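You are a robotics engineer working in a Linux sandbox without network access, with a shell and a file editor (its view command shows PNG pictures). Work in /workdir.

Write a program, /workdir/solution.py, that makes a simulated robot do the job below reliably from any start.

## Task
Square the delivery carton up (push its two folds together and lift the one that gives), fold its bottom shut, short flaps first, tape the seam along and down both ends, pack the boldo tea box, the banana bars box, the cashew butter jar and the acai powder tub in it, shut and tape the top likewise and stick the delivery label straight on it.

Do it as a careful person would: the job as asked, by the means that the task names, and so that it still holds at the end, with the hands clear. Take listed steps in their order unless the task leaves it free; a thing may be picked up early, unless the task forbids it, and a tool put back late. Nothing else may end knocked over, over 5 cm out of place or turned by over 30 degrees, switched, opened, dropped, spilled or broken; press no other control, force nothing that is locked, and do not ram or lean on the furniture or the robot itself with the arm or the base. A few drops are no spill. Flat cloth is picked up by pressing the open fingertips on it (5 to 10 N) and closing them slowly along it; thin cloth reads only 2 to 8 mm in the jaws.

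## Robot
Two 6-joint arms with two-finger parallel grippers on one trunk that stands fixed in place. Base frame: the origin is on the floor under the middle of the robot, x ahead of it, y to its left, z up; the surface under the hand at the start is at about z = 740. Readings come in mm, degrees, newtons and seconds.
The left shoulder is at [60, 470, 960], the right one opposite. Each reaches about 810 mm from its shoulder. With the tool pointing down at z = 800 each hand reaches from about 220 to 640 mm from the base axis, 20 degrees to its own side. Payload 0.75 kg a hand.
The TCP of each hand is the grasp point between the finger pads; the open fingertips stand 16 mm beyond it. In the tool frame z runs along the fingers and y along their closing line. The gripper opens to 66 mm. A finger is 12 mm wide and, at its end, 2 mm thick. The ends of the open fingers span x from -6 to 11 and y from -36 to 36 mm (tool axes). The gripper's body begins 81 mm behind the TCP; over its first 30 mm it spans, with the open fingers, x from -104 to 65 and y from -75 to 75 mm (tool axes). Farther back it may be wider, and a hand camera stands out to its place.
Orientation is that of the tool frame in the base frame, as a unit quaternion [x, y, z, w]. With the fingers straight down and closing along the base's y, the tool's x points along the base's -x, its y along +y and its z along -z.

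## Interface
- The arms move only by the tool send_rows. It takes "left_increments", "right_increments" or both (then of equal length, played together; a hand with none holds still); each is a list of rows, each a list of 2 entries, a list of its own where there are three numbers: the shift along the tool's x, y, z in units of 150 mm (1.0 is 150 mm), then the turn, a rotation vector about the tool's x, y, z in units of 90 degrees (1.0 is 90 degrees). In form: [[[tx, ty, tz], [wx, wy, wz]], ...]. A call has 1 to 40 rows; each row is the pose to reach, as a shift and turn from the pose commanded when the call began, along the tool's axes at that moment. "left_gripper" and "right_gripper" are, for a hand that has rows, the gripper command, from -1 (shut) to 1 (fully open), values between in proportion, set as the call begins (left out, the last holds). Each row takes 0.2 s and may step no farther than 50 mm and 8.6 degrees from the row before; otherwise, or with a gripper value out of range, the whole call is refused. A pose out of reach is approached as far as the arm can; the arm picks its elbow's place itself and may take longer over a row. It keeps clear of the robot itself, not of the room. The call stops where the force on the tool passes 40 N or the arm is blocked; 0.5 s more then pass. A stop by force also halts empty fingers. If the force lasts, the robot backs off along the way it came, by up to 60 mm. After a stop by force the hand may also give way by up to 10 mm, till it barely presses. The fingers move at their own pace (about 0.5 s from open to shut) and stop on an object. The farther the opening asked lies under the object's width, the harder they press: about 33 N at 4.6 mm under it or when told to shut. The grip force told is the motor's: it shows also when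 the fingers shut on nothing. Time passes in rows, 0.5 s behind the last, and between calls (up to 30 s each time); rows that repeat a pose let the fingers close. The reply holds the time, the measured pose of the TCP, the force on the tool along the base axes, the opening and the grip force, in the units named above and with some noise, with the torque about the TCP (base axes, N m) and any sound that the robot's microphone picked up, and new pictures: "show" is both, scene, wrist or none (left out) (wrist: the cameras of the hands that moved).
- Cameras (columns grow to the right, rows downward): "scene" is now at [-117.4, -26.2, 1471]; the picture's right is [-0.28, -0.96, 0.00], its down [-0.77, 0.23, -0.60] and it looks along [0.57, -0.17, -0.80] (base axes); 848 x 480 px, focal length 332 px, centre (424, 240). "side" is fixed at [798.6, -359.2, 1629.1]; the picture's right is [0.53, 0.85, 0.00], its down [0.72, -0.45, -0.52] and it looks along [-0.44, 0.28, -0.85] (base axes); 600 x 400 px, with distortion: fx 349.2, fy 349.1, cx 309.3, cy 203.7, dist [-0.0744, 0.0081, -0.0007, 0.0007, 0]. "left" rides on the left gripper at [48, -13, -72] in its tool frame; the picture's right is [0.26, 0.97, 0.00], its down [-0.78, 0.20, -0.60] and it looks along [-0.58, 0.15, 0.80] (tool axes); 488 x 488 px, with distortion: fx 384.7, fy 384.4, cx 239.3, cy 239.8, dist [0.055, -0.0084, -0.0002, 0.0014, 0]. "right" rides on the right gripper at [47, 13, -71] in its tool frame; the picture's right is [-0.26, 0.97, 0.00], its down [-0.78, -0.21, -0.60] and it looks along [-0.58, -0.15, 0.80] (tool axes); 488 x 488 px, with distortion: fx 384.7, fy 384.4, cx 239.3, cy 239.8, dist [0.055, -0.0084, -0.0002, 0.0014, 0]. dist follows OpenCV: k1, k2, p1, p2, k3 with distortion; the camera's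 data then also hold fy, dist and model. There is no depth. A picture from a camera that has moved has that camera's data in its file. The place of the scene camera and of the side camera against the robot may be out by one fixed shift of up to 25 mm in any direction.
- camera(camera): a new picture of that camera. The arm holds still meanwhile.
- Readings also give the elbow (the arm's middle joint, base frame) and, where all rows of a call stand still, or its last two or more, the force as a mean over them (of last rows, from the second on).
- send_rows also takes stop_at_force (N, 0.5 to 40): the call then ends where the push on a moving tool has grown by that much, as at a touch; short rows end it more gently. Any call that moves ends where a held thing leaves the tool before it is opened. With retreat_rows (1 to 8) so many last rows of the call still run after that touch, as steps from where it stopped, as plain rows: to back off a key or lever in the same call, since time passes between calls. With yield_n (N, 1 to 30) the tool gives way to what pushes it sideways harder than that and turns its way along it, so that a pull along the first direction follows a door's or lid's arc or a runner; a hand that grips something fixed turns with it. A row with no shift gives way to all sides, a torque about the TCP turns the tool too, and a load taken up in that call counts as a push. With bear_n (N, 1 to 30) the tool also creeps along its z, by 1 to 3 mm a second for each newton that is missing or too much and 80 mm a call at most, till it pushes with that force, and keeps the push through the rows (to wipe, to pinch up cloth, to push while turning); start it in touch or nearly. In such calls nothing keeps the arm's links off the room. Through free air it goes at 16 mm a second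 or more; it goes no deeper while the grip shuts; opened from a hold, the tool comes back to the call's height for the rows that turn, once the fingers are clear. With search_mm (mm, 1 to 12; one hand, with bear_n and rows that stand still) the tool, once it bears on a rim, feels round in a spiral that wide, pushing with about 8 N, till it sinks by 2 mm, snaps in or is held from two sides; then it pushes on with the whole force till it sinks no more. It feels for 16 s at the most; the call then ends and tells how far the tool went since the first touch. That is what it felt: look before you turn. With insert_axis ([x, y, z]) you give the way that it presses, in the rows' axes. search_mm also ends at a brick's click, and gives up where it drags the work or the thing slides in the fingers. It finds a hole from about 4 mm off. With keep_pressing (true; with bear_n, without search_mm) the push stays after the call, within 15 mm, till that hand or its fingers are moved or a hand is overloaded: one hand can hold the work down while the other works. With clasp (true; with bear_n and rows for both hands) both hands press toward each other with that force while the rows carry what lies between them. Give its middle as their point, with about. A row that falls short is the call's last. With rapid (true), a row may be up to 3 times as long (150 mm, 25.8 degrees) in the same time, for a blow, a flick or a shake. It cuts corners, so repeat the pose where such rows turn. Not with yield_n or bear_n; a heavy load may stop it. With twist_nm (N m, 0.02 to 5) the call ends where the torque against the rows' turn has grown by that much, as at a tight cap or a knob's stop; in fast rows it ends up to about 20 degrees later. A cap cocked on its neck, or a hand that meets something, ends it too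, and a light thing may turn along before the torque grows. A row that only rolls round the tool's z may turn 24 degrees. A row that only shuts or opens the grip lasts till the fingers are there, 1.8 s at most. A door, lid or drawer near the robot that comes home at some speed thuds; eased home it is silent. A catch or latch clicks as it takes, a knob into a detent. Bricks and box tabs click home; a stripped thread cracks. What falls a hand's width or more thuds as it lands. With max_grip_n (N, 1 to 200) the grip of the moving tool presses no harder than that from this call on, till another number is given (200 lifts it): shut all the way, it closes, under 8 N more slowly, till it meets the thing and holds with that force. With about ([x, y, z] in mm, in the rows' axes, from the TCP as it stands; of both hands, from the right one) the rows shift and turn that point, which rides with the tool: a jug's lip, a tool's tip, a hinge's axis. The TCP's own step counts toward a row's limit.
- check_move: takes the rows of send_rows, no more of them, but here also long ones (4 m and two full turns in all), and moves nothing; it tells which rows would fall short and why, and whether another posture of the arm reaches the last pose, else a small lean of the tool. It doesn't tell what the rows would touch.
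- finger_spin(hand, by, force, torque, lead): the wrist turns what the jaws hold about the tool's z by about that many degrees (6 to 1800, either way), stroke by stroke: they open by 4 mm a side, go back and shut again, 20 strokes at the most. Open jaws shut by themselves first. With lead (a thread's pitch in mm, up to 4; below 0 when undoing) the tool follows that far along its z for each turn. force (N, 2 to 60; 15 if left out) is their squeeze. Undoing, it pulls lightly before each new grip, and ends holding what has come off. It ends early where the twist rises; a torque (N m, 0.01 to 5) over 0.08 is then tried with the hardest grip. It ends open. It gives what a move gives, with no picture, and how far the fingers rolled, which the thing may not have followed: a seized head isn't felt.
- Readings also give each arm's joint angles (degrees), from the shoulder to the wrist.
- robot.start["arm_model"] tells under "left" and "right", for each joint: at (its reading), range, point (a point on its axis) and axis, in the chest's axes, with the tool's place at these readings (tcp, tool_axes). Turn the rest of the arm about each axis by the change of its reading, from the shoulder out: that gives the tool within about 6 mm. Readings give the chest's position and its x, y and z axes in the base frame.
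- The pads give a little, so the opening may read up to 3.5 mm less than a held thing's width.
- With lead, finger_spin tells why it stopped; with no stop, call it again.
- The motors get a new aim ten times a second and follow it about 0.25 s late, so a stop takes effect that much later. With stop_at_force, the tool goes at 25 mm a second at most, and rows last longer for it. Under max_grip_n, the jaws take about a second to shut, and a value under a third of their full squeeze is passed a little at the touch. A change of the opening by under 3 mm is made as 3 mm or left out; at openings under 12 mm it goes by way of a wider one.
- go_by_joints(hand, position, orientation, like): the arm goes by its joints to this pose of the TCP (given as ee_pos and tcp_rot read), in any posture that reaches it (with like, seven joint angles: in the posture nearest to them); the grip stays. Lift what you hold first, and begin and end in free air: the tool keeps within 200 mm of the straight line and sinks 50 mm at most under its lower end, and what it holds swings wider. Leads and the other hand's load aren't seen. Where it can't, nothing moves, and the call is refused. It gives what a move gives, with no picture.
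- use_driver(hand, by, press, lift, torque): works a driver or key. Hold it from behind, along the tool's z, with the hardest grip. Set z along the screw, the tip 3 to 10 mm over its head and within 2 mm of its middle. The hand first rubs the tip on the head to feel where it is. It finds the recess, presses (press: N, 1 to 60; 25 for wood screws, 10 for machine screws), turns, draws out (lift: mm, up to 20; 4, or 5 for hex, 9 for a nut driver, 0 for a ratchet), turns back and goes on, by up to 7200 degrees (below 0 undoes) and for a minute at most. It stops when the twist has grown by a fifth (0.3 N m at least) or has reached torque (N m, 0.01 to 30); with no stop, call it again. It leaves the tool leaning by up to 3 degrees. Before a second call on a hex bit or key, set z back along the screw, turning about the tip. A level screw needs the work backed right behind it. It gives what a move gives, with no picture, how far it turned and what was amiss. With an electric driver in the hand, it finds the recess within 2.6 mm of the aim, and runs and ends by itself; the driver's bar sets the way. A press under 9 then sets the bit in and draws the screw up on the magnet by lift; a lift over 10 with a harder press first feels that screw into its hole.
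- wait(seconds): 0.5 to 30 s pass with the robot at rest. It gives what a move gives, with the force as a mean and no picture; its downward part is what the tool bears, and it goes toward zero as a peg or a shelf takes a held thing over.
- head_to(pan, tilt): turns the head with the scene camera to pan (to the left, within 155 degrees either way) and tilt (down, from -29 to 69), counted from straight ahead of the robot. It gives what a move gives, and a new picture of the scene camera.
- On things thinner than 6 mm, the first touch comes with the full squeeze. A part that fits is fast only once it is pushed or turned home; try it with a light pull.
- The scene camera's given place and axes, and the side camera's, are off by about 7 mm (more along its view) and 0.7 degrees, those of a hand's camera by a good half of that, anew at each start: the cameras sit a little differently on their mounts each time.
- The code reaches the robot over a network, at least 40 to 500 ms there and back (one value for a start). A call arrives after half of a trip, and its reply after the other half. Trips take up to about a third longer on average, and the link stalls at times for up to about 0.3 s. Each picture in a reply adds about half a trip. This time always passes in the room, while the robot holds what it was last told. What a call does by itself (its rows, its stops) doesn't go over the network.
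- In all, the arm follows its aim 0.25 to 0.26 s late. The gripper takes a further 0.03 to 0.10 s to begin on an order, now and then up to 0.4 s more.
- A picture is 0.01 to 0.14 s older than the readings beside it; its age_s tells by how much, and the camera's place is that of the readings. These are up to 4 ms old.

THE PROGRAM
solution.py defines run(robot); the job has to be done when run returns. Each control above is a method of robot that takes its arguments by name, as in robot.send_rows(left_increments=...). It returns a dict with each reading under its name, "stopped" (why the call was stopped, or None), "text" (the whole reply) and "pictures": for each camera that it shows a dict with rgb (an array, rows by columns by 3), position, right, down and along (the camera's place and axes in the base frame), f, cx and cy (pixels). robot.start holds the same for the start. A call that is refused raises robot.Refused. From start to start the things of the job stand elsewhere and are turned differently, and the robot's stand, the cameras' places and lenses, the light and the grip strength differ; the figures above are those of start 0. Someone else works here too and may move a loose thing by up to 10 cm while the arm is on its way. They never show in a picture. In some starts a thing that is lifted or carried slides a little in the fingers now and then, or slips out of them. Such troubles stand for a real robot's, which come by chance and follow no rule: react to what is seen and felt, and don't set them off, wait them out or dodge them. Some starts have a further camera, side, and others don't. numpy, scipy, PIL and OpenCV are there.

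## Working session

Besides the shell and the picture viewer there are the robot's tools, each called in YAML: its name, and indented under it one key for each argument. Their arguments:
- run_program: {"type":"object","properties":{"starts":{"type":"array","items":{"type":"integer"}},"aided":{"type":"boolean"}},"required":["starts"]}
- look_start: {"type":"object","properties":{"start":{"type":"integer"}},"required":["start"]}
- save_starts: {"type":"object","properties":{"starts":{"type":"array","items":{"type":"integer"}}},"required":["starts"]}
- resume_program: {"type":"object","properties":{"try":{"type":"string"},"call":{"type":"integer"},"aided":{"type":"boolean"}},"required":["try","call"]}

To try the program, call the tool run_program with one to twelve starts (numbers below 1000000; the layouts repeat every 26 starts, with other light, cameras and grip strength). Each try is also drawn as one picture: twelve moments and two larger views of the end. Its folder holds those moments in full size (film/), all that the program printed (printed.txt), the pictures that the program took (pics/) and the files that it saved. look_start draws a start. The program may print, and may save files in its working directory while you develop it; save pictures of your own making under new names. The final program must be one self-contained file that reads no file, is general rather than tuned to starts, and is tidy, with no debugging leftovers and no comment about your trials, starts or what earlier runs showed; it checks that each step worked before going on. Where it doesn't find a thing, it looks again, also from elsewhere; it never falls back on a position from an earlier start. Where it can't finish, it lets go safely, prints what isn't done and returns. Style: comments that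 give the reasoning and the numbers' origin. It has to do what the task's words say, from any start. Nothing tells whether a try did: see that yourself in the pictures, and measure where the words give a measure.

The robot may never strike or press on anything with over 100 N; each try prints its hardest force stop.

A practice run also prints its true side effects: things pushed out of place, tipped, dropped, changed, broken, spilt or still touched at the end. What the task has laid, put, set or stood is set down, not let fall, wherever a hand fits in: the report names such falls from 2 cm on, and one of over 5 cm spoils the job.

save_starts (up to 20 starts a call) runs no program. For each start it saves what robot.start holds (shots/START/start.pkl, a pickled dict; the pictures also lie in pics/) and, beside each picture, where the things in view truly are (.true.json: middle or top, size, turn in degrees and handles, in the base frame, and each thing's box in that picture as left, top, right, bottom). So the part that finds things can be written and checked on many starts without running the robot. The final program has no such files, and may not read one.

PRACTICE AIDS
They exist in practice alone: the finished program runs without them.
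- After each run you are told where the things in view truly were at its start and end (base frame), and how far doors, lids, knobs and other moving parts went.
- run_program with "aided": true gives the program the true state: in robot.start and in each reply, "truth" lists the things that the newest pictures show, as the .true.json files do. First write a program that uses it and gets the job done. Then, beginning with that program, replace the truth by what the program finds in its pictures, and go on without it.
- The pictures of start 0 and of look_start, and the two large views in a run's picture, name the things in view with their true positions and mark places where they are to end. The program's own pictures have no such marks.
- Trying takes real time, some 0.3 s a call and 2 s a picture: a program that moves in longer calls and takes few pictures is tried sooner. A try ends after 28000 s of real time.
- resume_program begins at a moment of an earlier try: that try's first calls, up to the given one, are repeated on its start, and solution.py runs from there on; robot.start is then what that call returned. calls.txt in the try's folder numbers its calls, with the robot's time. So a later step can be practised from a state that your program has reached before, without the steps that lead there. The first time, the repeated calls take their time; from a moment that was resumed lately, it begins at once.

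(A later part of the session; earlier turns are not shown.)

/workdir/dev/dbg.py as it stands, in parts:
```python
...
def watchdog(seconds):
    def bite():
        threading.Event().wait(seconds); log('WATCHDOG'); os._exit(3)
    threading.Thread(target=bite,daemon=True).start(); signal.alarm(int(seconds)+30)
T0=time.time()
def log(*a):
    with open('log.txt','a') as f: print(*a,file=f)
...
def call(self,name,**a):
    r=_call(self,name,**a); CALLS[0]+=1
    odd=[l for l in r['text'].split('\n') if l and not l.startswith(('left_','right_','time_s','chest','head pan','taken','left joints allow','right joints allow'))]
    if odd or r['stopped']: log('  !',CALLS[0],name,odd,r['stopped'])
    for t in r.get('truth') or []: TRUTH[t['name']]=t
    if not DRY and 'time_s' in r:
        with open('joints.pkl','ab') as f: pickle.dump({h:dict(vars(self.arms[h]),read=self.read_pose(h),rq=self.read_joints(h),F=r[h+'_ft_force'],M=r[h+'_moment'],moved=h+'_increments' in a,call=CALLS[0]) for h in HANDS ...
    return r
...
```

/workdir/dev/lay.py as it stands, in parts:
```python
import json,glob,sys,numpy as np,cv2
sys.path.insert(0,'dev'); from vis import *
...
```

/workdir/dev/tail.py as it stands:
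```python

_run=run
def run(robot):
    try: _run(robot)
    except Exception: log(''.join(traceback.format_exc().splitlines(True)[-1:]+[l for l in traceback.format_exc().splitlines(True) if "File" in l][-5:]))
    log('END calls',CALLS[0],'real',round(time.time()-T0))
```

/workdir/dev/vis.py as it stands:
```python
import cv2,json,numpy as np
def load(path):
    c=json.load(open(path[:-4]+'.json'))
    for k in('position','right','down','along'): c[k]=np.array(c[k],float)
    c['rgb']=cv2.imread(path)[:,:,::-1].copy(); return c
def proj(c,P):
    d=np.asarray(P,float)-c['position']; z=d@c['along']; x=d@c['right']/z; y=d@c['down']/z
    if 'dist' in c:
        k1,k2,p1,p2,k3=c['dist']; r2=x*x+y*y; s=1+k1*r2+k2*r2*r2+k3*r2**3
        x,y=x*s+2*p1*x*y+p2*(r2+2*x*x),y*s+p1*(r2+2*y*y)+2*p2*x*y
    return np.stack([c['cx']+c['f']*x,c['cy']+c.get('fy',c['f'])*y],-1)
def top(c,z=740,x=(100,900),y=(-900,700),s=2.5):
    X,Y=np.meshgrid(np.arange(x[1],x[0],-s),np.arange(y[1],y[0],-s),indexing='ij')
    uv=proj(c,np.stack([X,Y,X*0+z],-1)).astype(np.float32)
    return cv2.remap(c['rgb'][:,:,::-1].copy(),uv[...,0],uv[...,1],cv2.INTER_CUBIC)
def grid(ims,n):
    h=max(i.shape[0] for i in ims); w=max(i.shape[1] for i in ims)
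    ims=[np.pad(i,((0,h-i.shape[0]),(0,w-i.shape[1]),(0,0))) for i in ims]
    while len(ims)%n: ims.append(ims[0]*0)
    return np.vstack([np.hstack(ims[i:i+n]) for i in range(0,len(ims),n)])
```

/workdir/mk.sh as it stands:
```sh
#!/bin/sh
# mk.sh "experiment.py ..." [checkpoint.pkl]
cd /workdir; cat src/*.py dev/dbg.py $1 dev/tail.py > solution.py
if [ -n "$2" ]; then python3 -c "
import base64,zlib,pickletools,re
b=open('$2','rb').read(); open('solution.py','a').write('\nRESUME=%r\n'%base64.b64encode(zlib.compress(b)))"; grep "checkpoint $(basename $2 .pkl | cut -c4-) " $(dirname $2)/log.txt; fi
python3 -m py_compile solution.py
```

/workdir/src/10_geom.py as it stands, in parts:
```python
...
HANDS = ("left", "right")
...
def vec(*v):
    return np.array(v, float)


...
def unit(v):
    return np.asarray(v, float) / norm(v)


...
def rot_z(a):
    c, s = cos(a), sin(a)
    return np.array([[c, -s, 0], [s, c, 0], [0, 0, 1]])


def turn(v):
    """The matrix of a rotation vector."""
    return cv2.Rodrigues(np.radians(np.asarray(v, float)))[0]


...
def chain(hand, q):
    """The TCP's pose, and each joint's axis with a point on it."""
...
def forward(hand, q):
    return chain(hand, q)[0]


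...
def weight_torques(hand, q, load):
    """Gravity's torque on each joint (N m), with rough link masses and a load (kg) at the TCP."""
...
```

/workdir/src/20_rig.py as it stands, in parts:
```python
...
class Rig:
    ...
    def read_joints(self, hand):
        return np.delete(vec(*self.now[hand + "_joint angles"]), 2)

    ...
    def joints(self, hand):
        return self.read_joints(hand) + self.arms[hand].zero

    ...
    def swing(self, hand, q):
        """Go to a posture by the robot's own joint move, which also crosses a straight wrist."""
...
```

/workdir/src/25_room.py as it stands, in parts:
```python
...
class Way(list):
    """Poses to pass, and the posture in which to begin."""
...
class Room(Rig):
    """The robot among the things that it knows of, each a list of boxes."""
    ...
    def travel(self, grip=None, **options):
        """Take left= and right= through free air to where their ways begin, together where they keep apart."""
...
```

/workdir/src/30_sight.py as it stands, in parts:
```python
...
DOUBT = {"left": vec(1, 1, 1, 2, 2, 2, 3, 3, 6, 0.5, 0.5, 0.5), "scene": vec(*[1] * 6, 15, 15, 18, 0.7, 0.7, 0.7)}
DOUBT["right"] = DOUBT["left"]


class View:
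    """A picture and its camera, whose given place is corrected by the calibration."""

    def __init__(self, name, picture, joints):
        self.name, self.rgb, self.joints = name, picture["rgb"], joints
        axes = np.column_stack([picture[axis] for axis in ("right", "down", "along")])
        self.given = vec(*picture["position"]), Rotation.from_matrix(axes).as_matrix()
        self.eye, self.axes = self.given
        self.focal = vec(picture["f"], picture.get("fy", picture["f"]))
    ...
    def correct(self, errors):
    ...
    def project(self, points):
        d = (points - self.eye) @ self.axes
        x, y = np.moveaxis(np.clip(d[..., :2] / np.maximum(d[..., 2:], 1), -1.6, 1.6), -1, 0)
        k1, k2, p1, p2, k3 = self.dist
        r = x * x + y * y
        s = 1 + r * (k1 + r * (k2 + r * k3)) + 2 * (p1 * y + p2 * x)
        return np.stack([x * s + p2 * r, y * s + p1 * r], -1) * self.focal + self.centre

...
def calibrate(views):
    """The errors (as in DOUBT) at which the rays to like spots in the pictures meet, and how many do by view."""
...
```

```bash
cd /workdir && python3 - <<'E'
import sys; sys.path.insert(0,'dev'); from ed import *
sub('src/30_sight.py','DOUBT["right"] = DOUBT["left"]\n','''DOUBT["right"] = DOUBT["left"]
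# Postures that look at the table's far middle, picked from many so that the zeros come out surest.
TOUR = {"left": [(27, 29, 66, 64, 66, 26), (27, 19, 73, 32, 87, 3), (56, 45, 61, -38, 47, 7),
                 (74, 50, 60, -83, 70, -112), (93, -25, 146, -54, 73, 28), (92, -35, 150, -106, 51, -97),
                 (3, -40, 140, -97, -64, -139), (5, 0, 148, -79, -76, 147), (74, 42, 65, 104, -61, 47),
                 (77, 43, 67, 132, -65, -125)],
        "right": [(-29, -25, 141, 59, 86, -41), (-40, -23, 146, 72, 97, -21), (35, 18, 77, 41, 46, 93),
                  (55, 47, 58, -52, 93, 10), (64, 36, 63, -59, 74, -77), (100, -17, 133, -93, 76, -80),
                  (93, -17, 156, -60, 83, 47), (-18, 10, 113, -121, -83, 133), (83, -43, 157, 72, -53, 70),
                  (60, 42, 63, 140, -67, -79)]}
''')
open('dev/e36.py','w').write('''def park(rig,*hands,waist=0):
    rig.travel(**{h:Way([],np.r_[waist,-25,95,rig.arms[h].q[3:]]) for h in hands})
def run(robot):
    watchdog(900); rig=Room(robot); RIG[:]=[rig]; out=[]; log('start',time.time())
    rig.boxes['low']=[(vec(700,0,780),np.eye(3),vec(900,1500,40))]; rig.boxes['leaf']=[(vec(790,-150,900),np.eye(3),vec(200,500,130))]
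    def snap(name):
        if DRY: return
        r=rig.call('camera',camera=name); c=dict(r['pictures'][name]); c['rgb']=cv2.imencode('.png',c['rgb'])[1]; out.append((name,c,{h:rig.read_joints(h) for h in HANDS},r['truth']))
    for h in HANDS: rig.swing(h,rig.joints(h)+vec(0,-2,-2,0,4,0))
    park(rig,*HANDS); rig.call('head_to',pan=-10,tilt=48)
    for h in HANDS:
        for q in TOUR[h]:
            try: rig.travel(**{h:Way([],vec(*q))}); snap(h)
            except Trouble as e: log(q,e)
        park(rig,h,waist=-70); log(h,rig.now['time_s'],time.time()-T0)
    snap('scene'); snap('scene'); pickle.dump(out,open('tour.pkl','wb')); log('end',time.time())
    rig.call('head_to',pan=150,tilt=0)
''')
E
./mk.sh dev/e36.py && ./dry.py 7 && ./dry.py 12
```

```text
start 1799028814.5526676
left 62.2 0.6005265712738037
right 109.39999999999999 1.1418347358703613
end 1799028815.69077
END calls 32 real 1

start 1799028816.1132874
left 63.40000000000001 0.6264162063598633
right 111.80000000000001 1.1832149028778076
end 1799028817.2914803
END calls 32 real 1
```

run_program:
  starts: [0,9,12,14,17,22]
  aided: true

```text
start 0: the program ran to its end; ended at 117 s after 54 calls; force stops 0; side effects: none; picture: runs/073_start0/film.png
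truly, at the start (base frame, mm): boldo tea box middle [259.0, 185.0, 770.0], turned 67.0 degrees; delivery carton inside top [339.0, -188.0, 818.0], turned -92.0 degrees; banana bars box middle [415.0, 50.0, 761.0], turned -15.0 degrees; cashew butter jar middle [389.0, 217.0, 773.0], turned 52.0 degrees; acai powder tub middle [558.0, -55.0, 777.0], turned 93.0 degrees; delivery label middle [535.0, 95.0, 815.0], turned -87.0 degrees; label feeder middle [561.0, 96.0, 777.0], turned -87.0 degrees; delivery carton back wall middle [379.0, -339.0, 751.0], turned to 178.0 degrees (shut 90.0, open 0.0); delivery carton back top flap middle [467.0, -342.0, 751.0], turned to 0.0 degrees (shut 90.0, open 0.0); delivery carton back bottom flap middle [290.0, -336.0, 751.0], turned to 0.0 degrees (shut 90.0, open 0.0); delivery carton left bottom flap middle [300.0, -152.0, 748.0], turned to 0.0 degrees (shut 90.0, open 0.0); delivery carton left wall middle [385.0, -154.0, 748.0], turned to 2.0 degrees (shut 90.0, open 0.0); delivery carton front top flap middle [472.0, -193.0, 742.0], turned to 0.0 degrees (shut 90.0, open 0.0); delivery carton front bottom flap middle [295.0, -187.0, 742.0], turned to 0.0 degrees (shut 90.0, open 0.0); delivery carton left top flap middle [470.0, -157.0, 748.0], turned to 0.0 degrees (shut 90.0, open 0.0); leaflet middle [736.0, -259.0, 873.0], turned -87.0 degrees
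truly, at the end (base frame, mm): delivery carton middle [384.0, -190.0, 742.0], turned -92.0 degrees; boldo tea box middle [259.0, 185.0, 770.0], turned 67.0 degrees; delivery carton inside top [339.0, -188.0, 818.0], turned -92.0 degrees; banana bars box middle [415.0, 50.0, 761.0], turned -15.0 degrees; cashew butter jar middle [389.0, 217.0, 773.0], turned 52.0 degrees; acai powder tub middle [558.0, -55.0, 777.0], turned 93.0 degrees; delivery label middle [535.0, 95.0, 815.0], turned -87.0 degrees
truly, parts that move: delivery carton back wall turns from 90 (shut) to 0 (open) degrees: 178 at the start, 178 to 178 on the way, 178 at the end; delivery carton back top flap turns from 90 (shut) to 0 (open) degrees: 0 at the start, 0 to 0 on the way, 0 at the end; delivery carton back bottom flap turns from 90 (shut) to 0 (open) degrees: 0 at the start, 0 to 0 on the way, 0 at the end; delivery carton left bottom flap turns from 90 (shut) to 0 (open) degrees: 0 at the start, 0 to 0 on the way, 0 at the end; delivery carton left wall turns from 90 (shut) to 0 (open) degrees: 2 at the start, 2 to 2 on the way, 2 at the end; delivery carton front top flap turns from 90 (shut) to 0 (open) degrees: 0 at the start, 0 to 0 on the way, 0 at the end; delivery carton front bottom flap turns from 90 (shut) to 0 (open) degrees: 0 at the start, 0 to 0 on the way, 0 at the end; delivery carton left top flap turns from 90 (shut) to 0 (open) degrees: 0 at the start, 0 to 0 on the way, 0 at the end

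start 9: the program ran to its end; ended at 137 s after 54 calls; force stops 0; side effects: none; picture: runs/073_start9/film.png
truly, at the start (base frame, mm): delivery carton middle [510.0, -129.0, 742.0], turned -101.0 degrees; boldo tea box middle [404.0, 315.0, 770.0], turned -38.0 degrees; delivery carton inside top [466.0, -121.0, 818.0], turned -101.0 degrees; banana bars box middle [444.0, 167.0, 761.0], turned 180.0 degrees; cashew butter jar middle [488.0, 85.0, 773.0], turned 94.0 degrees; acai powder tub middle [361.0, 38.0, 777.0], turned -105.0 degrees; delivery label middle [685.0, 147.0, 815.0], turned -89.0 degrees; delivery carton back bottom flap middle [394.0, -260.0, 751.0], turned to 0.0 degrees (shut 90.0, open 0.0); delivery carton front bottom flap middle [422.0, -113.0, 742.0], turned to 0.0 degrees (shut 90.0, open 0.0); delivery carton back wall middle [481.0, -276.0, 751.0], turned to 178.0 degrees (shut 90.0, open 0.0); delivery carton left bottom flap middle [433.0, -79.0, 748.0], turned to 0.0 degrees (shut 90.0, open 0.0); delivery carton left wall middle [516.0, -95.0, 748.0], turned to 2.0 degrees (shut 90.0, open 0.0); delivery carton back top flap middle [569.0, -293.0, 751.0], turned to 0.0 degrees (shut 90.0, open 0.0); delivery carton front top flap middle [597.0, -146.0, 742.0], turned to 0.0 degrees (shut 90.0, open 0.0); delivery carton left top flap middle [600.0, -111.0, 748.0], turned to 0.0 degrees (shut 90.0, open 0.0); green tape gun middle [538.0, -516.0, 769.0], turned 16.0 degrees
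truly, at the end (base frame, mm): delivery carton middle [510.0, -129.0, 742.0], turned -101.0 degrees; boldo tea box middle [404.0, 315.0, 770.0], turned -38.0 degrees; delivery carton inside top [466.0, -121.0, 818.0], turned -101.0 degrees; banana bars box middle [444.0, 167.0, 761.0], turned 180.0 degrees; cashew butter jar middle [488.0, 85.0, 773.0], turned 94.0 degrees; acai powder tub middle [361.0, 38.0, 777.0], turned -105.0 degrees; delivery label middle [685.0, 147.0, 815.0], turned -89.0 degrees
truly, parts that move: delivery carton back bottom flap turns from 90 (shut) to 0 (open) degrees: 0 at the start, 0 to 0 on the way, 0 at the end; delivery carton front bottom flap turns from 90 (shut) to 0 (open) degrees: 0 at the start, 0 to 0 on the way, 0 at the end; delivery carton back wall turns from 90 (shut) to 0 (open) degrees: 178 at the start, 178 to 178 on the way, 178 at the end; delivery carton left bottom flap turns from 90 (shut) to 0 (open) degrees: 0 at the start, 0 to 0 on the way, 0 at the end; delivery carton left wall turns from 90 (shut) to 0 (open) degrees: 2 at the start, 2 to 2 on the way, 2 at the end; delivery carton back top flap turns from 90 (shut) to 0 (open) degrees: 0 at the start, 0 to 0 on the way, 0 at the end; delivery carton front top flap turns from 90 (shut) to 0 (open) degrees: 0 at the start, 0 to 0 on the way, 0 at the end; delivery carton left top flap turns from 90 (shut) to 0 (open) degrees: 0 at the start, 0 to 0 on the way, 0 at the end

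start 12: the program ran to its end; ended at 134 s after 54 calls; force stops 0; side effects: none; picture: runs/073_start12/film.png
truly, at the start (base frame, mm): delivery carton middle [457.0, -182.0, 742.0], turned -91.0 degrees; boldo tea box middle [366.0, 257.0, 770.0], turned -120.0 degrees; delivery carton inside top [413.0, -182.0, 818.0], turned -91.0 degrees; banana bars box middle [463.0, 54.0, 761.0], turned -57.0 degrees; cashew butter jar middle [334.0, 24.0, 773.0], turned -71.0 degrees; acai powder tub middle [525.0, 237.0, 777.0], turned 113.0 degrees; delivery label middle [580.0, 106.0, 815.0], turned -91.0 degrees; delivery carton front bottom flap middle [368.0, -181.0, 742.0], turned to 0.0 degrees (shut 90.0, open 0.0); delivery carton left bottom flap middle [373.0, -146.0, 748.0], turned to 0.0 degrees (shut 90.0, open 0.0); delivery carton left wall middle [457.0, -147.0, 748.0], turned to 2.0 degrees (shut 90.0, open 0.0); delivery carton back bottom flap middle [367.0, -331.0, 751.0], turned to 0.0 degrees (shut 90.0, open 0.0); delivery carton back wall middle [455.0, -332.0, 751.0], turned to 178.0 degrees (shut 90.0, open 0.0); delivery carton front top flap middle [546.0, -183.0, 742.0], turned to 0.0 degrees (shut 90.0, open 0.0); delivery carton left top flap middle [542.0, -148.0, 748.0], turned to 0.0 degrees (shut 90.0, open 0.0); delivery carton back top flap middle [544.0, -333.0, 751.0], turned to 0.0 degrees (shut 90.0, open 0.0); leaflet middle [755.0, -261.0, 873.0], turned -91.0 degrees
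truly, at the end (base frame, mm): delivery carton middle [457.0, -182.0, 742.0], turned -91.0 degrees; boldo tea box middle [366.0, 257.0, 770.0], turned -120.0 degrees; delivery carton inside top [413.0, -182.0, 818.0], turned -91.0 degrees; banana bars box middle [463.0, 54.0, 761.0], turned -57.0 degrees; cashew butter jar middle [334.0, 24.0, 773.0], turned -71.0 degrees; acai powder tub middle [525.0, 237.0, 777.0], turned 113.0 degrees; delivery label middle [580.0, 106.0, 815.0], turned -91.0 degrees
truly, parts that move: delivery carton front bottom flap turns from 90 (shut) to 0 (open) degrees: 0 at the start, 0 to 0 on the way, 0 at the end; delivery carton left bottom flap turns from 90 (shut) to 0 (open) degrees: 0 at the start, 0 to 0 on the way, 0 at the end; delivery carton left wall turns from 90 (shut) to 0 (open) degrees: 2 at the start, 2 to 2 on the way, 2 at the end; delivery carton back bottom flap turns from 90 (shut) to 0 (open) degrees: 0 at the start, 0 to 0 on the way, 0 at the end; delivery carton back wall turns from 90 (shut) to 0 (open) degrees: 178 at the start, 178 to 178 on the way, 178 at the end; delivery carton front top flap turns from 90 (shut) to 0 (open) degrees: 0 at the start, 0 to 0 on the way, 0 at the end; delivery carton left top flap turns from 90 (shut) to 0 (open) degrees: 0 at the start, 0 to 0 on the way, 0 at the end; delivery carton back top flap turns from 90 (shut) to 0 (open) degrees: 0 at the start, 0 to 0 on the way, 0 at the end

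start 14: the program ran to its end; ended at 125 s after 54 calls; force stops 0; side effects: none; picture: runs/073_start14/film.png
truly, at the start (base frame, mm): delivery carton middle [494.0, -122.0, 742.0], turned -87.0 degrees; boldo tea box middle [350.0, 119.0, 770.0], turned -76.0 degrees; delivery carton inside top [449.0, -124.0, 818.0], turned -87.0 degrees; banana bars box middle [516.0, 120.0, 761.0], turned -158.0 degrees; cashew butter jar middle [456.0, 366.0, 773.0], turned -75.0 degrees; acai powder tub middle [441.0, 256.0, 777.0], turned 126.0 degrees; delivery label middle [661.0, 174.0, 815.0], turned -67.0 degrees; delivery carton left bottom flap middle [407.0, -91.0, 748.0], turned to 0.0 degrees (shut 90.0, open 0.0); delivery carton front bottom flap middle [405.0, -126.0, 742.0], turned to 0.0 degrees (shut 90.0, open 0.0); delivery carton left wall middle [492.0, -87.0, 748.0], turned to 2.0 degrees (shut 90.0, open 0.0); delivery carton back bottom flap middle [412.0, -276.0, 751.0], turned to 0.0 degrees (shut 90.0, open 0.0); delivery carton left top flap middle [577.0, -83.0, 748.0], turned to 0.0 degrees (shut 90.0, open 0.0); delivery carton back wall middle [501.0, -272.0, 751.0], turned to 178.0 degrees (shut 90.0, open 0.0); delivery carton front top flap middle [582.0, -117.0, 742.0], turned to 0.0 degrees (shut 90.0, open 0.0); delivery carton back top flap middle [590.0, -267.0, 751.0], turned to 0.0 degrees (shut 90.0, open 0.0); delivery carton right top flap middle [588.0, -302.0, 744.0], turned to -0.0 degrees (shut 90.0, open 0.0)
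truly, at the end (base frame, mm): delivery carton middle [494.0, -122.0, 742.0], turned -87.0 degrees; boldo tea box middle [350.0, 119.0, 770.0], turned -76.0 degrees; delivery carton inside top [449.0, -124.0, 818.0], turned -87.0 degrees; banana bars box middle [516.0, 120.0, 761.0], turned -158.0 degrees; cashew butter jar middle [456.0, 366.0, 773.0], turned -75.0 degrees; acai powder tub middle [441.0, 256.0, 777.0], turned 126.0 degrees; delivery label middle [661.0, 174.0, 815.0], turned -67.0 degrees
truly, parts that move: delivery carton left bottom flap turns from 90 (shut) to 0 (open) degrees: 0 at the start, 0 to 0 on the way, 0 at the end; delivery carton front bottom flap turns from 90 (shut) to 0 (open) degrees: 0 at the start, 0 to 0 on the way, 0 at the end; delivery carton left wall turns from 90 (shut) to 0 (open) degrees: 2 at the start, 2 to 2 on the way, 2 at the end; delivery carton back bottom flap turns from 90 (shut) to 0 (open) degrees: 0 at the start, 0 to 0 on the way, 0 at the end; delivery carton left top flap turns from 90 (shut) to 0 (open) degrees: 0 at the start, 0 to 0 on the way, 0 at the end; delivery carton back wall turns from 90 (shut) to 0 (open) degrees: 178 at the start, 178 to 178 on the way, 178 at the end; delivery carton front top flap turns from 90 (shut) to 0 (open) degrees: 0 at the start, 0 to 0 on the way, 0 at the end; delivery carton back top flap turns from 90 (shut) to 0 (open) degrees: 0 at the start, 0 to 0 on the way, 0 at the end

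start 17: the program ran to its end; ended at 128 s after 54 calls; force stops 0; side effects: none; picture: runs/073_start17/film.png
truly, at the start (base frame, mm): delivery carton middle [378.0, -207.0, 742.0], turned -83.0 degrees; boldo tea box middle [369.0, 84.0, 770.0], turned -19.0 degrees; delivery carton inside top [334.0, -212.0, 818.0], turned -83.0 degrees; banana bars box middle [445.0, -34.0, 761.0], turned -22.0 degrees; cashew butter jar middle [339.0, -15.0, 773.0], turned 173.0 degrees; acai powder tub middle [428.0, 263.0, 777.0], turned -57.0 degrees; delivery label middle [526.0, 80.0, 815.0], turned -77.0 degrees; label feeder middle [551.0, 86.0, 777.0], turned -77.0 degrees; delivery carton left wall middle [374.0, -172.0, 748.0], turned to 2.0 degrees (shut 90.0, open 0.0); delivery carton left bottom flap middle [290.0, -182.0, 748.0], turned to 0.0 degrees (shut 90.0, open 0.0); delivery carton front bottom flap middle [290.0, -217.0, 742.0], turned to 0.0 degrees (shut 90.0, open 0.0); delivery carton left top flap middle [459.0, -162.0, 748.0], turned to 0.0 degrees (shut 90.0, open 0.0); delivery carton front top flap middle [467.0, -197.0, 742.0], turned to 0.0 degrees (shut 90.0, open 0.0); delivery carton back wall middle [395.0, -356.0, 751.0], turned to 178.0 degrees (shut 90.0, open 0.0); delivery carton back bottom flap middle [307.0, -366.0, 751.0], turned to 0.0 degrees (shut 90.0, open 0.0); delivery carton back top flap middle [484.0, -346.0, 751.0], turned to 0.0 degrees (shut 90.0, open 0.0)
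truly, at the end (base frame, mm): boldo tea box middle [369.0, 84.0, 770.0], turned -19.0 degrees; delivery carton inside top [334.0, -212.0, 818.0], turned -83.0 degrees; banana bars box middle [445.0, -34.0, 761.0], turned -22.0 degrees; cashew butter jar middle [339.0, -15.0, 773.0], turned 173.0 degrees; acai powder tub middle [428.0, 263.0, 777.0], turned -57.0 degrees; delivery label middle [526.0, 80.0, 815.0], turned -77.0 degrees
truly, parts that move: delivery carton left wall turns from 90 (shut) to 0 (open) degrees: 2 at the start, 2 to 2 on the way, 2 at the end; delivery carton left bottom flap turns from 90 (shut) to 0 (open) degrees: 0 at the start, 0 to 0 on the way, 0 at the end; delivery carton front bottom flap turns from 90 (shut) to 0 (open) degrees: 0 at the start, 0 to 0 on the way, 0 at the end; delivery carton left top flap turns from 90 (shut) to 0 (open) degrees: 0 at the start, 0 to 0 on the way, 0 at the end; delivery carton front top flap turns from 90 (shut) to 0 (open) degrees: 0 at the start, 0 to 0 on the way, 0 at the end; delivery carton back wall turns from 90 (shut) to 0 (open) degrees: 178 at the start, 178 to 178 on the way, 178 at the end; delivery carton back bottom flap turns from 90 (shut) to 0 (open) degrees: 0 at the start, 0 to 0 on the way, 0 at the end; delivery carton back top flap turns from 90 (shut) to 0 (open) degrees: 0 at the start, 0 to 0 on the way, 0 at the end

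start 22: the program ran to its end; ended at 127 s after 54 calls; force stops 0; side effects: none; picture: runs/073_start22/film.png
truly, at the start (base frame, mm): boldo tea box middle [383.0, -60.0, 770.0], turned -135.0 degrees; delivery carton inside top [385.0, -265.0, 818.0], turned -124.0 degrees; banana bars box middle [508.0, -99.0, 761.0], turned 24.0 degrees; cashew butter jar middle [387.0, 73.0, 773.0], turned -99.0 degrees; acai powder tub middle [447.0, 142.0, 777.0], turned -83.0 degrees; delivery label middle [544.0, 31.0, 815.0], turned -110.0 degrees; label feeder middle [569.0, 22.0, 777.0], turned -110.0 degrees; delivery carton back wall middle [338.0, -415.0, 751.0], turned to 178.0 degrees (shut 90.0, open 0.0); delivery carton back top flap middle [412.0, -464.0, 751.0], turned to 0.0 degrees (shut 90.0, open 0.0); delivery carton left bottom flap middle [371.0, -214.0, 748.0], turned to 0.0 degrees (shut 90.0, open 0.0); delivery carton back bottom flap middle [264.0, -365.0, 751.0], turned to 0.0 degrees (shut 90.0, open 0.0); delivery carton left wall middle [441.0, -261.0, 748.0], turned to 2.0 degrees (shut 90.0, open 0.0); delivery carton front top flap middle [495.0, -340.0, 742.0], turned to 0.0 degrees (shut 90.0, open 0.0); delivery carton front bottom flap middle [348.0, -241.0, 742.0], turned to 0.0 degrees (shut 90.0, open 0.0); delivery carton left top flap middle [512.0, -309.0, 748.0], turned to 0.0 degrees (shut 90.0, open 0.0); green tape gun middle [325.0, -679.0, 769.0], turned -8.0 degrees
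truly, at the end (base frame, mm): delivery carton middle [422.0, -290.0, 742.0], turned -124.0 degrees; boldo tea box middle [383.0, -60.0, 770.0], turned -135.0 degrees; delivery carton inside top [385.0, -265.0, 818.0], turned -124.0 degrees; banana bars box middle [508.0, -99.0, 761.0], turned 24.0 degrees; cashew butter jar middle [387.0, 73.0, 773.0], turned -99.0 degrees; acai powder tub middle [447.0, 142.0, 777.0], turned -83.0 degrees; delivery label middle [544.0, 31.0, 815.0], turned -110.0 degrees
truly, parts that move: delivery carton back wall turns from 90 (shut) to 0 (open) degrees: 178 at the start, 178 to 178 on the way, 178 at the end; delivery carton back top flap turns from 90 (shut) to 0 (open) degrees: 0 at the start, 0 to 0 on the way, 0 at the end; delivery carton left bottom flap turns from 90 (shut) to 0 (open) degrees: 0 at the start, 0 to 0 on the way, 0 at the end; delivery carton back bottom flap turns from 90 (shut) to 0 (open) degrees: 0 at the start, 0 to 0 on the way, 0 at the end; delivery carton left wall turns from 90 (shut) to 0 (open) degrees: 2 at the start, 2 to 2 on the way, 2 at the end; delivery carton front top flap turns from 90 (shut) to 0 (open) degrees: 0 at the start, 0 to 0 on the way, 0 at the end; delivery carton front bottom flap turns from 90 (shut) to 0 (open) degrees: 0 at the start, 0 to 0 on the way, 0 at the end; delivery carton left top flap turns from 90 (shut) to 0 (open) degrees: 0 at the start, 0 to 0 on the way, 0 at the end
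```

```bash
cd /workdir; tail -n 20 runs/07[3-9]*/log.txt | cut -c1-200
```

```text
==> runs/073_start0/log.txt <==
start 1799028914.1916065
left 64.8 114.02533555030823
right 114.0 200.5386574268341
end 1799029117.4122045
END calls 54 real 209

==> runs/073_start12/log.txt <==
start 1799028881.9933083
left 72.8 128.1775414943695
right 129.5 221.17657256126404
end 1799029107.4827683
END calls 54 real 231

==> runs/073_start14/log.txt <==
start 1799028885.580786
left 68.5 118.53696918487549
right 121.2 209.390367269516
end 1799029098.45325
END calls 54 real 218

==> runs/073_start17/log.txt <==
start 1799028917.374124
left 69.8 122.95017194747925
right 123.4 214.50841903686523
end 1799029135.6813223
END calls 54 real 224

==> runs/073_start22/log.txt <==
start 1799028884.4761548
left 69.8 119.2722704410553
right 123.0 209.28808307647705
end 1799029097.148272
END calls 54 real 218

==> runs/073_start9/log.txt <==
start 1799028885.0467434
left 74.1 120.07378458976746
right 131.9 214.52411603927612
end 1799029103.1148486
END calls 54 real 224
```

```bash
cd /workdir
cat > dev/c3.py <<'E'
import glob,pickle,time,sys
for f in sorted(glob.glob('src/*.py')): exec(open(f).read())
np.set_printoptions(precision=2,suppress=True,linewidth=170)
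for d in sorted(glob.glob(sys.argv[1])):
    V=[]
    for n,c,q,t in pickle.load(open(d+'/tour.pkl','rb'))[:-1]:
        c['rgb']=cv2.imdecode(c['rgb'],1); V.append(View(n,c,q))
    t=time.time(); E,met=calibrate(V); print(d,met,round(time.time()-t,1)); pickle.dump(E,open(d+'/err.pkl','wb'))
    for h in HANDS: print(' ',E[h])
    print(' ',E['scene'][6:])
E
python3 dev/c3.py 'runs/073*'
```

```text
runs/073_start0 [ 975  702  789  614  703 1294  862  579  527 1096 1265 1218  242  898  355 1145 1067 1218 1284 1112  443] 17.2
  [ 0.39  0.04  0.57 -1.86  0.42 -1.34 -1.06  2.4   5.31 -0.68 -0.37  0.18]
  [ -0.16   0.28  -0.05   1.61   0.11  -0.43  -0.53  -1.76 -12.07   0.06   0.18  -0.14]
  [-13.66   0.     8.37  -0.23  -0.23   0.19]
runs/073_start12 [1397 1208 1171  536  972 1554 1262 1017  566 1393 1517 1499  456 1228  738 1069 1237 1339 1551 1217  553] 20.5
  [-1.02 -0.04 -0.45  3.14  1.78  0.19  1.56  4.65  7.21 -0.33  0.16 -0.15]
  [ 1.39 -0.07 -0.08 -4.54  1.24 -1.97  0.83 -4.56 -4.52 -0.1   0.78 -0.64]
  [12.76  2.52  1.1  -0.56 -0.03  1.02]
runs/073_start14 [1436 1085 1006 1185 1131 1547  939  896 1066 1380 1428 1378  418 1508  644 1122 1240 1388 1485 1375  629] 20.4
  [ 0.68  0.17  0.2  -2.68  0.46 -0.48 -1.08 -1.4   1.53  0.03  0.23 -0.35]
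  [ 1.67  0.2  -0.13 -3.57  0.04 -0.12 -1.27  1.16  1.91  0.06  0.46 -0.29]
  [ 0.91  3.15 -4.37 -0.27  0.02  0.4 ]
runs/073_start17 [ 840  709 1124  676  895 1221 1150  827  753  622 1136 1101  479 1037  537  651  982  829 1540 1031  316] 18.2
  [ 0.13 -0.4   0.08 -2.95  2.73  3.47 -1.03  2.08 -2.21  0.16 -0.13 -0.08]
  [  1.32  -0.24  -0.49  -1.01  -0.94  -1.12   0.18   1.82 -10.89  -0.31   0.01  -0.08]
  [-2.45 -1.94  1.64  0.34 -0.49 -0.44]
runs/073_start22 [ 989  704 1082  489  812 1169 1094  790  499 1145 1019 1067  181  669  200  613  893  767 1056 1022  638] 19.0
  [ 0.82  0.57 -0.36 -2.48  1.46  1.26  5.29  0.65 -1.81  0.52 -0.2  -0.05]
  [-0.29  0.37 -0.11  1.18  0.87 -0.5   2.35 -1.28  7.15  0.    0.01  0.34]
  [-3.87  6.64 12.6  -0.27  0.36 -1.21]
runs/073_start9 [1545 1393 1016  785 1189 1627  984 1248  755 1462 1339 1369  269 1476  660 1234 1190 1377 1505 1422  595] 18.0
  [ 0.86  0.09 -0.13 -0.23 -1.93 -0.05 -2.64 -0.14  9.77 -0.06 -0.93  0.28]
  [-0.8   0.1  -0.19  0.3   1.65  2.48 -0.01  1.33  6.31  0.15 -0.23  0.66]
  [8.49 2.78 9.4  0.2  0.74 0.21]
```

```bash
cd /workdir && cat > dev/c4.py <<'E'
import glob,pickle,time,sys
for f in sorted(glob.glob('src/*.py')): exec(open(f).read())
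np.set_printoptions(precision=1,suppress=True,linewidth=170)
K=np.array(list(itertools.product((-1,1),repeat=3)))
def check(d,E):
    obs={k:[] for k in DOUBT}
    for n,c,q,T in pickle.load(open(d+'/tour.pkl','rb'))[:-1]:
        v=View(n,c,q).correct(E); W,H=(848,480) if n=='scene' else(488,488)
        for t in T:
            if t['name'] in('boldo tea box','banana bars box','delivery label','label feeder') and min(t['box'][:2])>1 and t['box'][2]<W-2 and t['box'][3]<H-2: obs[n].append((v,t))
    o=[]
    for n,O in obs.items():
        def res(x):
            r=[]
            for v,t in O:
                uv=v.project(vec(*t['centre'])+x+(K*t['size']/2)@rot_z(t['yaw']).T)+.5; e=np.r_[uv.min(0),uv.max(0)]-t['box']; r+=[(e[0]+e[2])/2,(e[1]+e[3])/2]
            return np.r_[r,x[2]*100*(n=='scene')]
        s=least_squares(res,np.zeros(3),loss='soft_l1'); o+=[n,len(O),s.x,round(np.abs(s.fun).mean(),2)]
    print(d,*o)
if __name__=='__main__':
    for d in sorted(glob.glob(sys.argv[1])): check(d,pickle.load(open(d+'/err.pkl','rb')))
E
python3 dev/c4.py 'runs/073*'
```

```text
Traceback (most recent call last):
  File "/workdir/dev/c4.py", line 21, in <module>
    for d in sorted(glob.glob(sys.argv[1])): check(d,pickle.load(open(d+'/err.pkl','rb')))
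                                             ~~~~~^^^^^^^^^^^^^^^^^^^^^^^^^^^^^^^^^^^^^^^^
  File "/workdir/dev/c4.py", line 10, in check
    if t['name'] in('boldo tea box','banana bars box','delivery label','label feeder') and min(t['box'][:2])>1 and t['box'][2]<W-2 and t['box'][3]<H-2: obs[n].append((v,t))
                                                                                               ~^^^^^^^
KeyError: 'box'
```

```bash
cd /workdir && ls runs/073_start0/pics | head -4; python3 - <<'E'
import sys; sys.path.insert(0,'dev'); from ed import *
sub('dev/c4.py',"    for n,c,q,T in pickle.load(open(d+'/tour.pkl','rb'))[:-1]:\n","""    s=d.split('start')[-1]; r=pickle.load(open(f'shots/{s}/start.pkl','rb')); q={h:np.delete(vec(*r[h+'_joint angles']),2) for h in HANDS}
    for n in DOUBT:
        c=r['pictures'][n]; T=json.load(open(f'shots/{s}/pics/000_{n}.true.json'))['things']
""","import glob","import json,glob","x[2]*100*(n=='scene')]","x[2]*100,x*1e-3]")
E
python3 dev/c4.py 'runs/073*'
```

```text
000_left.json
000_left.png
000_right.json
000_right.pngTraceback (most recent call last):
  File "/workdir/dev/c4.py", line 23, in <module>
    for d in sorted(glob.glob(sys.argv[1])): check(d,pickle.load(open(d+'/err.pkl','rb')))
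                                             ~~~~~^^^^^^^^^^^^^^^^^^^^^^^^^^^^^^^^^^^^^^^^
  File "/workdir/dev/c4.py", line 12, in check
    if t['name'] in('boldo tea box','banana bars box','delivery label','label feeder') and min(t['box'][:2])>1 and t['box'][2]<W-2 and t['box'][3]<H-2: obs[n].append((v,t))
                                                                                               ~^^^^^^^
KeyError: 'box'
```

```bash
cd /workdir && sed -i "s/'label feeder') and min/'label feeder') and 'box' in t and min/" dev/c4.py; python3 dev/c4.py 'runs/073*'; ls runs/073_start0/pics | tail -4
```

```text
runs/073_start0 left 3 [-4.2  3.9  0. ] 0.62 scene 4 [-7.5  5.6 -0. ] 0.94 right 0 [0. 0. 0.] 0.0
runs/073_start12 left 0 [0. 0. 0.] 0.0 scene 3 [ 1.9 -3.2  0. ] 0.26 right 0 [0. 0. 0.] 0.0
runs/073_start14 left 2 [-2.8  3.1 -0. ] 0.13 scene 3 [-4.8  2.4 -0. ] 1.32 right 0 [0. 0. 0.] 0.0
runs/073_start17 left 2 [ 3.4  7.5 -0. ] 0.73 scene 4 [ 2.5 10.   0. ] 0.38 right 0 [0. 0. 0.] 0.0
runs/073_start22 left 3 [-5.   1.5 -0. ] 3.48 scene 4 [-5.5 -0.6 -0. ] 0.43 right 0 [0. 0. 0.] 0.0
runs/073_start9 left 3 [ 3.6 -5.2  0. ] 0.44 scene 3 [ 6.6 -4.7  0. ] 0.95 right 0 [0. 0. 0.] 0.0
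067_scene.json
067_scene.png
068_scene.json
068_scene.png
```

```bash
cd /workdir && python3 - <<'E'
import sys; sys.path.insert(0,'dev')
from c4 import *
for d in sorted(glob.glob('runs/073*')): check(d,{k:np.zeros(12) for k in DOUBT})
E
```

```text
runs/073_start0 left 3 [-15.6   0.8   0. ] 1.32 scene 4 [-9.4 -8.8 -0. ] 0.81 right 0 [0. 0. 0.] 0.0
runs/073_start12 left 0 [0. 0. 0.] 0.0 scene 3 [13.3 11.3  0. ] 0.52 right 0 [0. 0. 0.] 0.0
runs/073_start14 left 2 [-13.4  -7.3  -0. ] 0.83 scene 3 [ 1.9  2.4 -0. ] 1.27 right 0 [0. 0. 0.] 0.0
runs/073_start17 left 2 [-11.8 -23.   -0. ] 0.51 scene 4 [-5.5 -1.7  0. ] 0.27 right 0 [0. 0. 0.] 0.0
runs/073_start22 left 3 [ -3.8 -15.9  -0. ] 2.92 scene 4 [17.6  0.1  0. ] 0.44 right 0 [0. 0. 0.] 0.0
runs/073_start9 left 3 [-9.1 26.6  0. ] 0.76 scene 3 [ 1.8 17.3  0. ] 0.99 right 0 [0. 0. 0.] 0.0
```

```bash
cd /workdir && cat > dev/c5.py <<'E'
import glob,pickle,time,sys
for f in sorted(glob.glob('src/*.py')): exec(open(f).read())
np.set_printoptions(precision=2,suppress=True,linewidth=190)
log=pickle.load(open('data/cal0.pkl','rb')); R,P,R0,P0,cnt,X_=pickle.load(open('data/cal0.pkl.ba','rb')); D=[]
for i,(h,qc,r) in enumerate(log):
    if cnt[i]<60: continue
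    q=np.delete(vec(*r[h+'_joint angles']),2); p,Rf=forward(h,q)
    D.append((i,h,q,weight_torques(h,q,0),Rf.T@(P0[i]-p),Rf.T@R0[i],q-qc))
print(len(D))
SZ=dict(c=6,b=6,e=6,B=3,T=2,L=3)
def res(x,mode):
    G=turn(x[:3]); out=[]
    for i,h,q,t,mp,mR,e in D:
        y=x[7:].reshape(2,-1)[int(h=='right')]; m=dict(zip(mode,np.split(y[12:],np.cumsum([SZ[k] for k in mode]).astype(int)))); d=y[:6].copy()
        if 'c' in m: d+=m['c']*t
        if 'b' in m: d+=m['b']*np.tanh(t/0.1)
        if 'e' in m: d+=m['e']*np.tanh(e/0.1)
        (p,Rt),ax,pt=chain(h,q+d); pc=p+Rt@(mp+y[6:9]); Rc=Rt@turn(y[9:12])@mR
        if 'B' in m: pc=pc+m['B']
        if 'L' in m: pc=pc+m['L'][0]*unit(pt[2]-pt[1])+m['L'][1]*unit(pt[3]-pt[2])+m['L'][2]*ax[1]
        if 'T' in m: T=turn([*m['T'],0]); pc=pt[0]+T@(pc-pt[0]); Rc=T@Rc
        out+=list((G@(P[i]-[400,0,900])*(1+x[6]/100)+[400,0,900]+x[3:6]-pc))+list(np.degrees(cv2.Rodrigues(G@R[i]@Rc.T)[0][:,0])*7)
    return np.r_[out,x*0.05]
for mode in sys.argv[1].split(','):
    s=least_squares(res,np.zeros(7+2*(12+sum(SZ[k] for k in mode))),args=(mode,),max_nfev=6); e=res(s.x,mode)[:6*len(D)].reshape(-1,6)
    print(mode,'rms pos',e[:,:3].std(0),'ang',e[:,3:].std(0)/7,'gauge',s.x[:7])
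    for y in s.x[7:].reshape(2,-1): print('   ',y[:6],y[12:])
E
python3 dev/c5.py ,B,T,L,c,b,e,cbB
```

```text
61
 rms pos [0.44 0.44 0.36] ang [0.06 0.05 0.05] gauge [-0.36 -0.33 -0.79 -0.79 -4.62 -1.51  2.58]
    [ 0.45  0.07  0.29 -1.91  0.44 -4.62] []
    [-0.31  0.12 -0.    1.64  0.19  0.11] []
B rms pos [0.4  0.46 0.31] ang [0.05 0.04 0.05] gauge [-0.42 -0.33 -0.61 -0.77 -2.37 -0.74  2.39]
    [ 0.28 -0.13  0.44 -1.89  0.45 -3.5 ] [-0.68  0.2  -0.58]
    [-0.16  0.09  0.07  1.61  0.16 -0.35] [1.45 2.16 1.32]
T rms pos [0.4  0.46 0.34] ang [0.04 0.03 0.05] gauge [-0.31 -0.77 -0.75 -0.26 -3.89  0.95  2.57]
    [ 0.4  -0.1   0.32 -1.91  0.45 -4.79] [ 0.12 -0.31]
    [-0.24  0.33 -0.03  1.65  0.12 -1.18] [ 0.1  -0.62]
L rms pos [0.4  0.42 0.27] ang [0.05 0.04 0.05] gauge [-0.41 -0.34 -0.89 -0.59 -5.91 -1.56  2.54]
    [ 0.56 -0.2   0.52 -1.89  0.44 -3.25] [ 0.54  1.95 -0.07]
    [-0.45  0.2  -0.06  1.61  0.18 -0.09] [-0.2  -0.85  0.31]
c rms pos [0.41 0.44 0.36] ang [0.05 0.04 0.05] gauge [-0.34 -0.3  -0.76 -0.73 -4.18 -1.74  2.58]
    [ 0.41  0.1   0.19 -1.89  0.44 -3.81] [ 0.   -0.01  0.03  0.2   0.06  0.  ]
    [-0.27  0.25  0.02  1.64  0.17 -0.46] [ 0.   -0.01 -0.02 -0.11 -0.09  0.  ]
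b rms pos [0.41 0.44 0.36] ang [0.05 0.04 0.05] gauge [-0.35 -0.3  -0.77 -0.85 -4.31 -1.74  2.57]
    [ 0.43  0.03  0.16 -1.89  0.44 -3.48] [-0.    0.03  0.16  0.07  0.02 -0.  ]
    [-0.28  0.08 -0.01  1.64  0.17 -0.8 ] [ 0.    0.08 -0.01 -0.03 -0.01  0.  ]
e rms pos [0.42 0.44 0.36] ang [0.05 0.04 0.05] gauge [-0.36 -0.32 -0.79 -0.83 -4.52 -1.56  2.58]
    [ 0.45 -0.06  0.29 -1.91  0.43 -3.82] [ 0.01  0.12 -0.    0.04  0.03  0.01]
    [-0.3   0.2  -0.    1.64  0.19 -0.53] [-0.01 -0.07 -0.   -0.02 -0.01  0.  ]
cbB rms pos [0.39 0.45 0.32] ang [0.05 0.03 0.04] gauge [-0.39 -0.32 -0.69 -0.74 -2.55 -0.82  2.4 ]
    [ 0.34 -0.04  0.15 -1.88  0.45 -3.71] [ 0.   -0.    0.04  0.11  0.06  0.    0.   -0.04  0.15  0.02 -0.02  0.   -0.08  0.31 -0.19]
    [-0.23  0.07  0.01  1.62  0.15 -1.43] [-0.   -0.01  0.01 -0.16 -0.21 -0.    0.    0.07  0.01  0.02  0.03  0.    0.82  2.24  1.01]
```

```bash
cd /workdir && rm -f v/a.png; cat > dev/pv.py <<'E'
import glob,pickle,time,sys,json,os
for f in sorted(glob.glob('/workdir/src/*.py')): exec(compile(open(f).read(),f,'exec'))
np.set_printoptions(precision=1,suppress=True,linewidth=170)
from vis import grid
def tour(d):
    E=pickle.load(open(d+'/err.pkl','rb')); V=[]; T={}
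    for n,c,q,t in pickle.load(open(d+'/tour.pkl','rb')):
        c['rgb']=cv2.imdecode(c['rgb'],1); V.append(View(n,c,q).correct(E)); T.update({k['name']:k for k in t})
    return V,T
def crop(v,P,size=300,marks=(),pad=12):
    uv=v.project(np.array(P)); c=(uv.min(0)+uv.max(0))/2; k=size/(np.ptp(uv,axis=0).max()+pad*2); M=np.array([[k,0,size/2-k*c[0]],[0,k,size/2-k*c[1]]])
    a=cv2.warpAffine(np.ascontiguousarray(v.rgb[:,:,::-1]),M,(size,size),flags=cv2.INTER_CUBIC)
    for p in uv: cv2.circle(a,tuple(np.int32((M@[*p,1])*16)),14,(255,0,255),-1,cv2.LINE_AA,4)
    return a
E
python3 - <<'E'
import sys; sys.path.insert(0,'dev')
from pv import *
V,T=tour('runs/073_start17'); t=T['delivery label']; ims=[]
P=vec(*t['centre'])+np.array([(i*38,j*57,0) for i in(-1,1) for j in(-1,0,1)])@rot_z(t['yaw']).T
for v in V[:-1]:
    uv=v.project(P).mean(0)
    if v.name=='scene' or (uv>60).all() and (uv<430).all(): a=crop(v,P,250); cv2.putText(a,v.name,(2,12),0,.5,(0,255,0)); ims.append(a)
cv2.imwrite('v/a.png',grid(ims[-10:],5))
E
```

```text
(no output)
```

View /workdir/v/a.png

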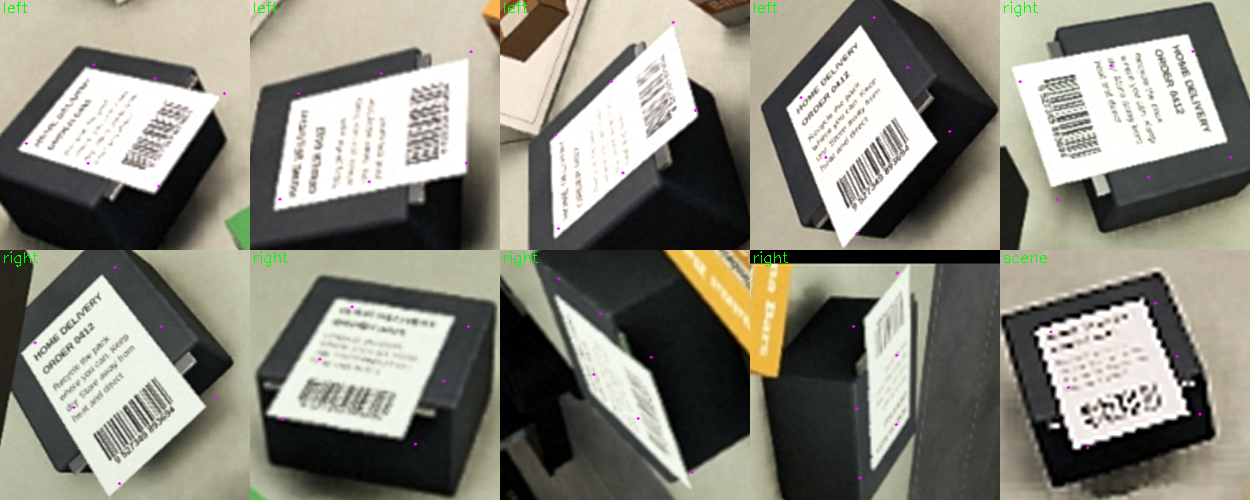

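```bash
cd /workdir && rm -f v/a.png; python3 - <<'E'
import sys; sys.path.insert(0,'dev')
from pv import *
from scipy.ndimage import map_coordinates
ims=[]
for d in sorted(glob.glob('runs/073*')):
    V,T=tour(d); E=pickle.load(open(d+'/err.pkl','rb'))
    for h in HANDS:
        W=[v for v in V if v.name==h]; v=W[0]; keep=v.rgb; v.rgb=np.sort([w.rgb for w in W],0)[-2]; p,R=forward(h,v.joints[h]+E[h][:6])
        for s in(-1,1): ims.append(crop(v,[p+R@vec(x,s*33,16) for x in(-6,0,6)],130,pad=14))
        v.rgb=keep
    # label pose in the calibrated frame, by its edges in all views
    t=T['delivery label']; L=np.r_[[(i*38,j,0) for i in(-1,1) for j in np.linspace(-25,50,8)],[(i,57,0) for i in np.linspace(-30,30,8)]]; N=np.r_[[(i,0,0) for i in(-1,1) for j in range(8)],[(0,1,0)]*8]
    G=[(v,cv2.cvtColor(v.rgb,cv2.COLOR_RGB2GRAY).astype(np.float32)) for v in V[:-2] if (np.abs(v.project(vec(*t['centre']))-244)<150).all()]
    from scipy.optimize import minimize
    x=np.zeros(4)
    for b in(8,4,1.5):
        B=[(v,cv2.GaussianBlur(g,(0,0),b)) for v,g in G]
        def f(x,B=B):
            R=rot_z(t['yaw']+x[3]); c=vec(*t['centre'])+x[:3]
            return sum((map_coordinates(g,v.project(c+(L+N*b*.5)@R.T).T[::-1],order=1)-map_coordinates(g,v.project(c+(L-N*b*.5)@R.T).T[::-1],order=1)).sum() for v,g in B)
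        x=minimize(f,x,method='Powell').x
    print(d,len(G),x,*[minimize(lambda x:f(x,[k for k in B if k[0].name==h]),x,method='Powell').x for h in HANDS])
cv2.imwrite('v/a.png',grid(ims,8))
E
```

```text
runs/073_start0 10 [-2.9  4.2 -1.8  0.8] [-2.9  4.4 -1.8  0.8] [-3.6  3.  -0.1  0.6]
runs/073_start12 14 [-1.  -1.9  3.1  0.5] [-0.8 -1.9  2.9  0.4] [-2.7 -2.9  5.   0.4]
runs/073_start14 9 [-3.   4.3  0.5  0.3] [-3.   4.3  0.4  0.1] [-3.4  3.   1.4  0.5]
runs/073_start17 11 [-2.7  8.3  4.9  0.8] [-2.6  8.5  4.7  0.7] [-3.9  7.   6.8  1. ]
runs/073_start22 10 [-3.4  1.2 -1.6 -0.1] [-3.3  1.4 -1.4 -0.1] [-3.9  0.7 -0.9 -0.2]
runs/073_start9 10 [ 2.8 -7.6  0.3 -0.9] [ 2.  -7.5  0.8 -1.1] [ 5.3 -7.4 -0.7 -0.5]
```

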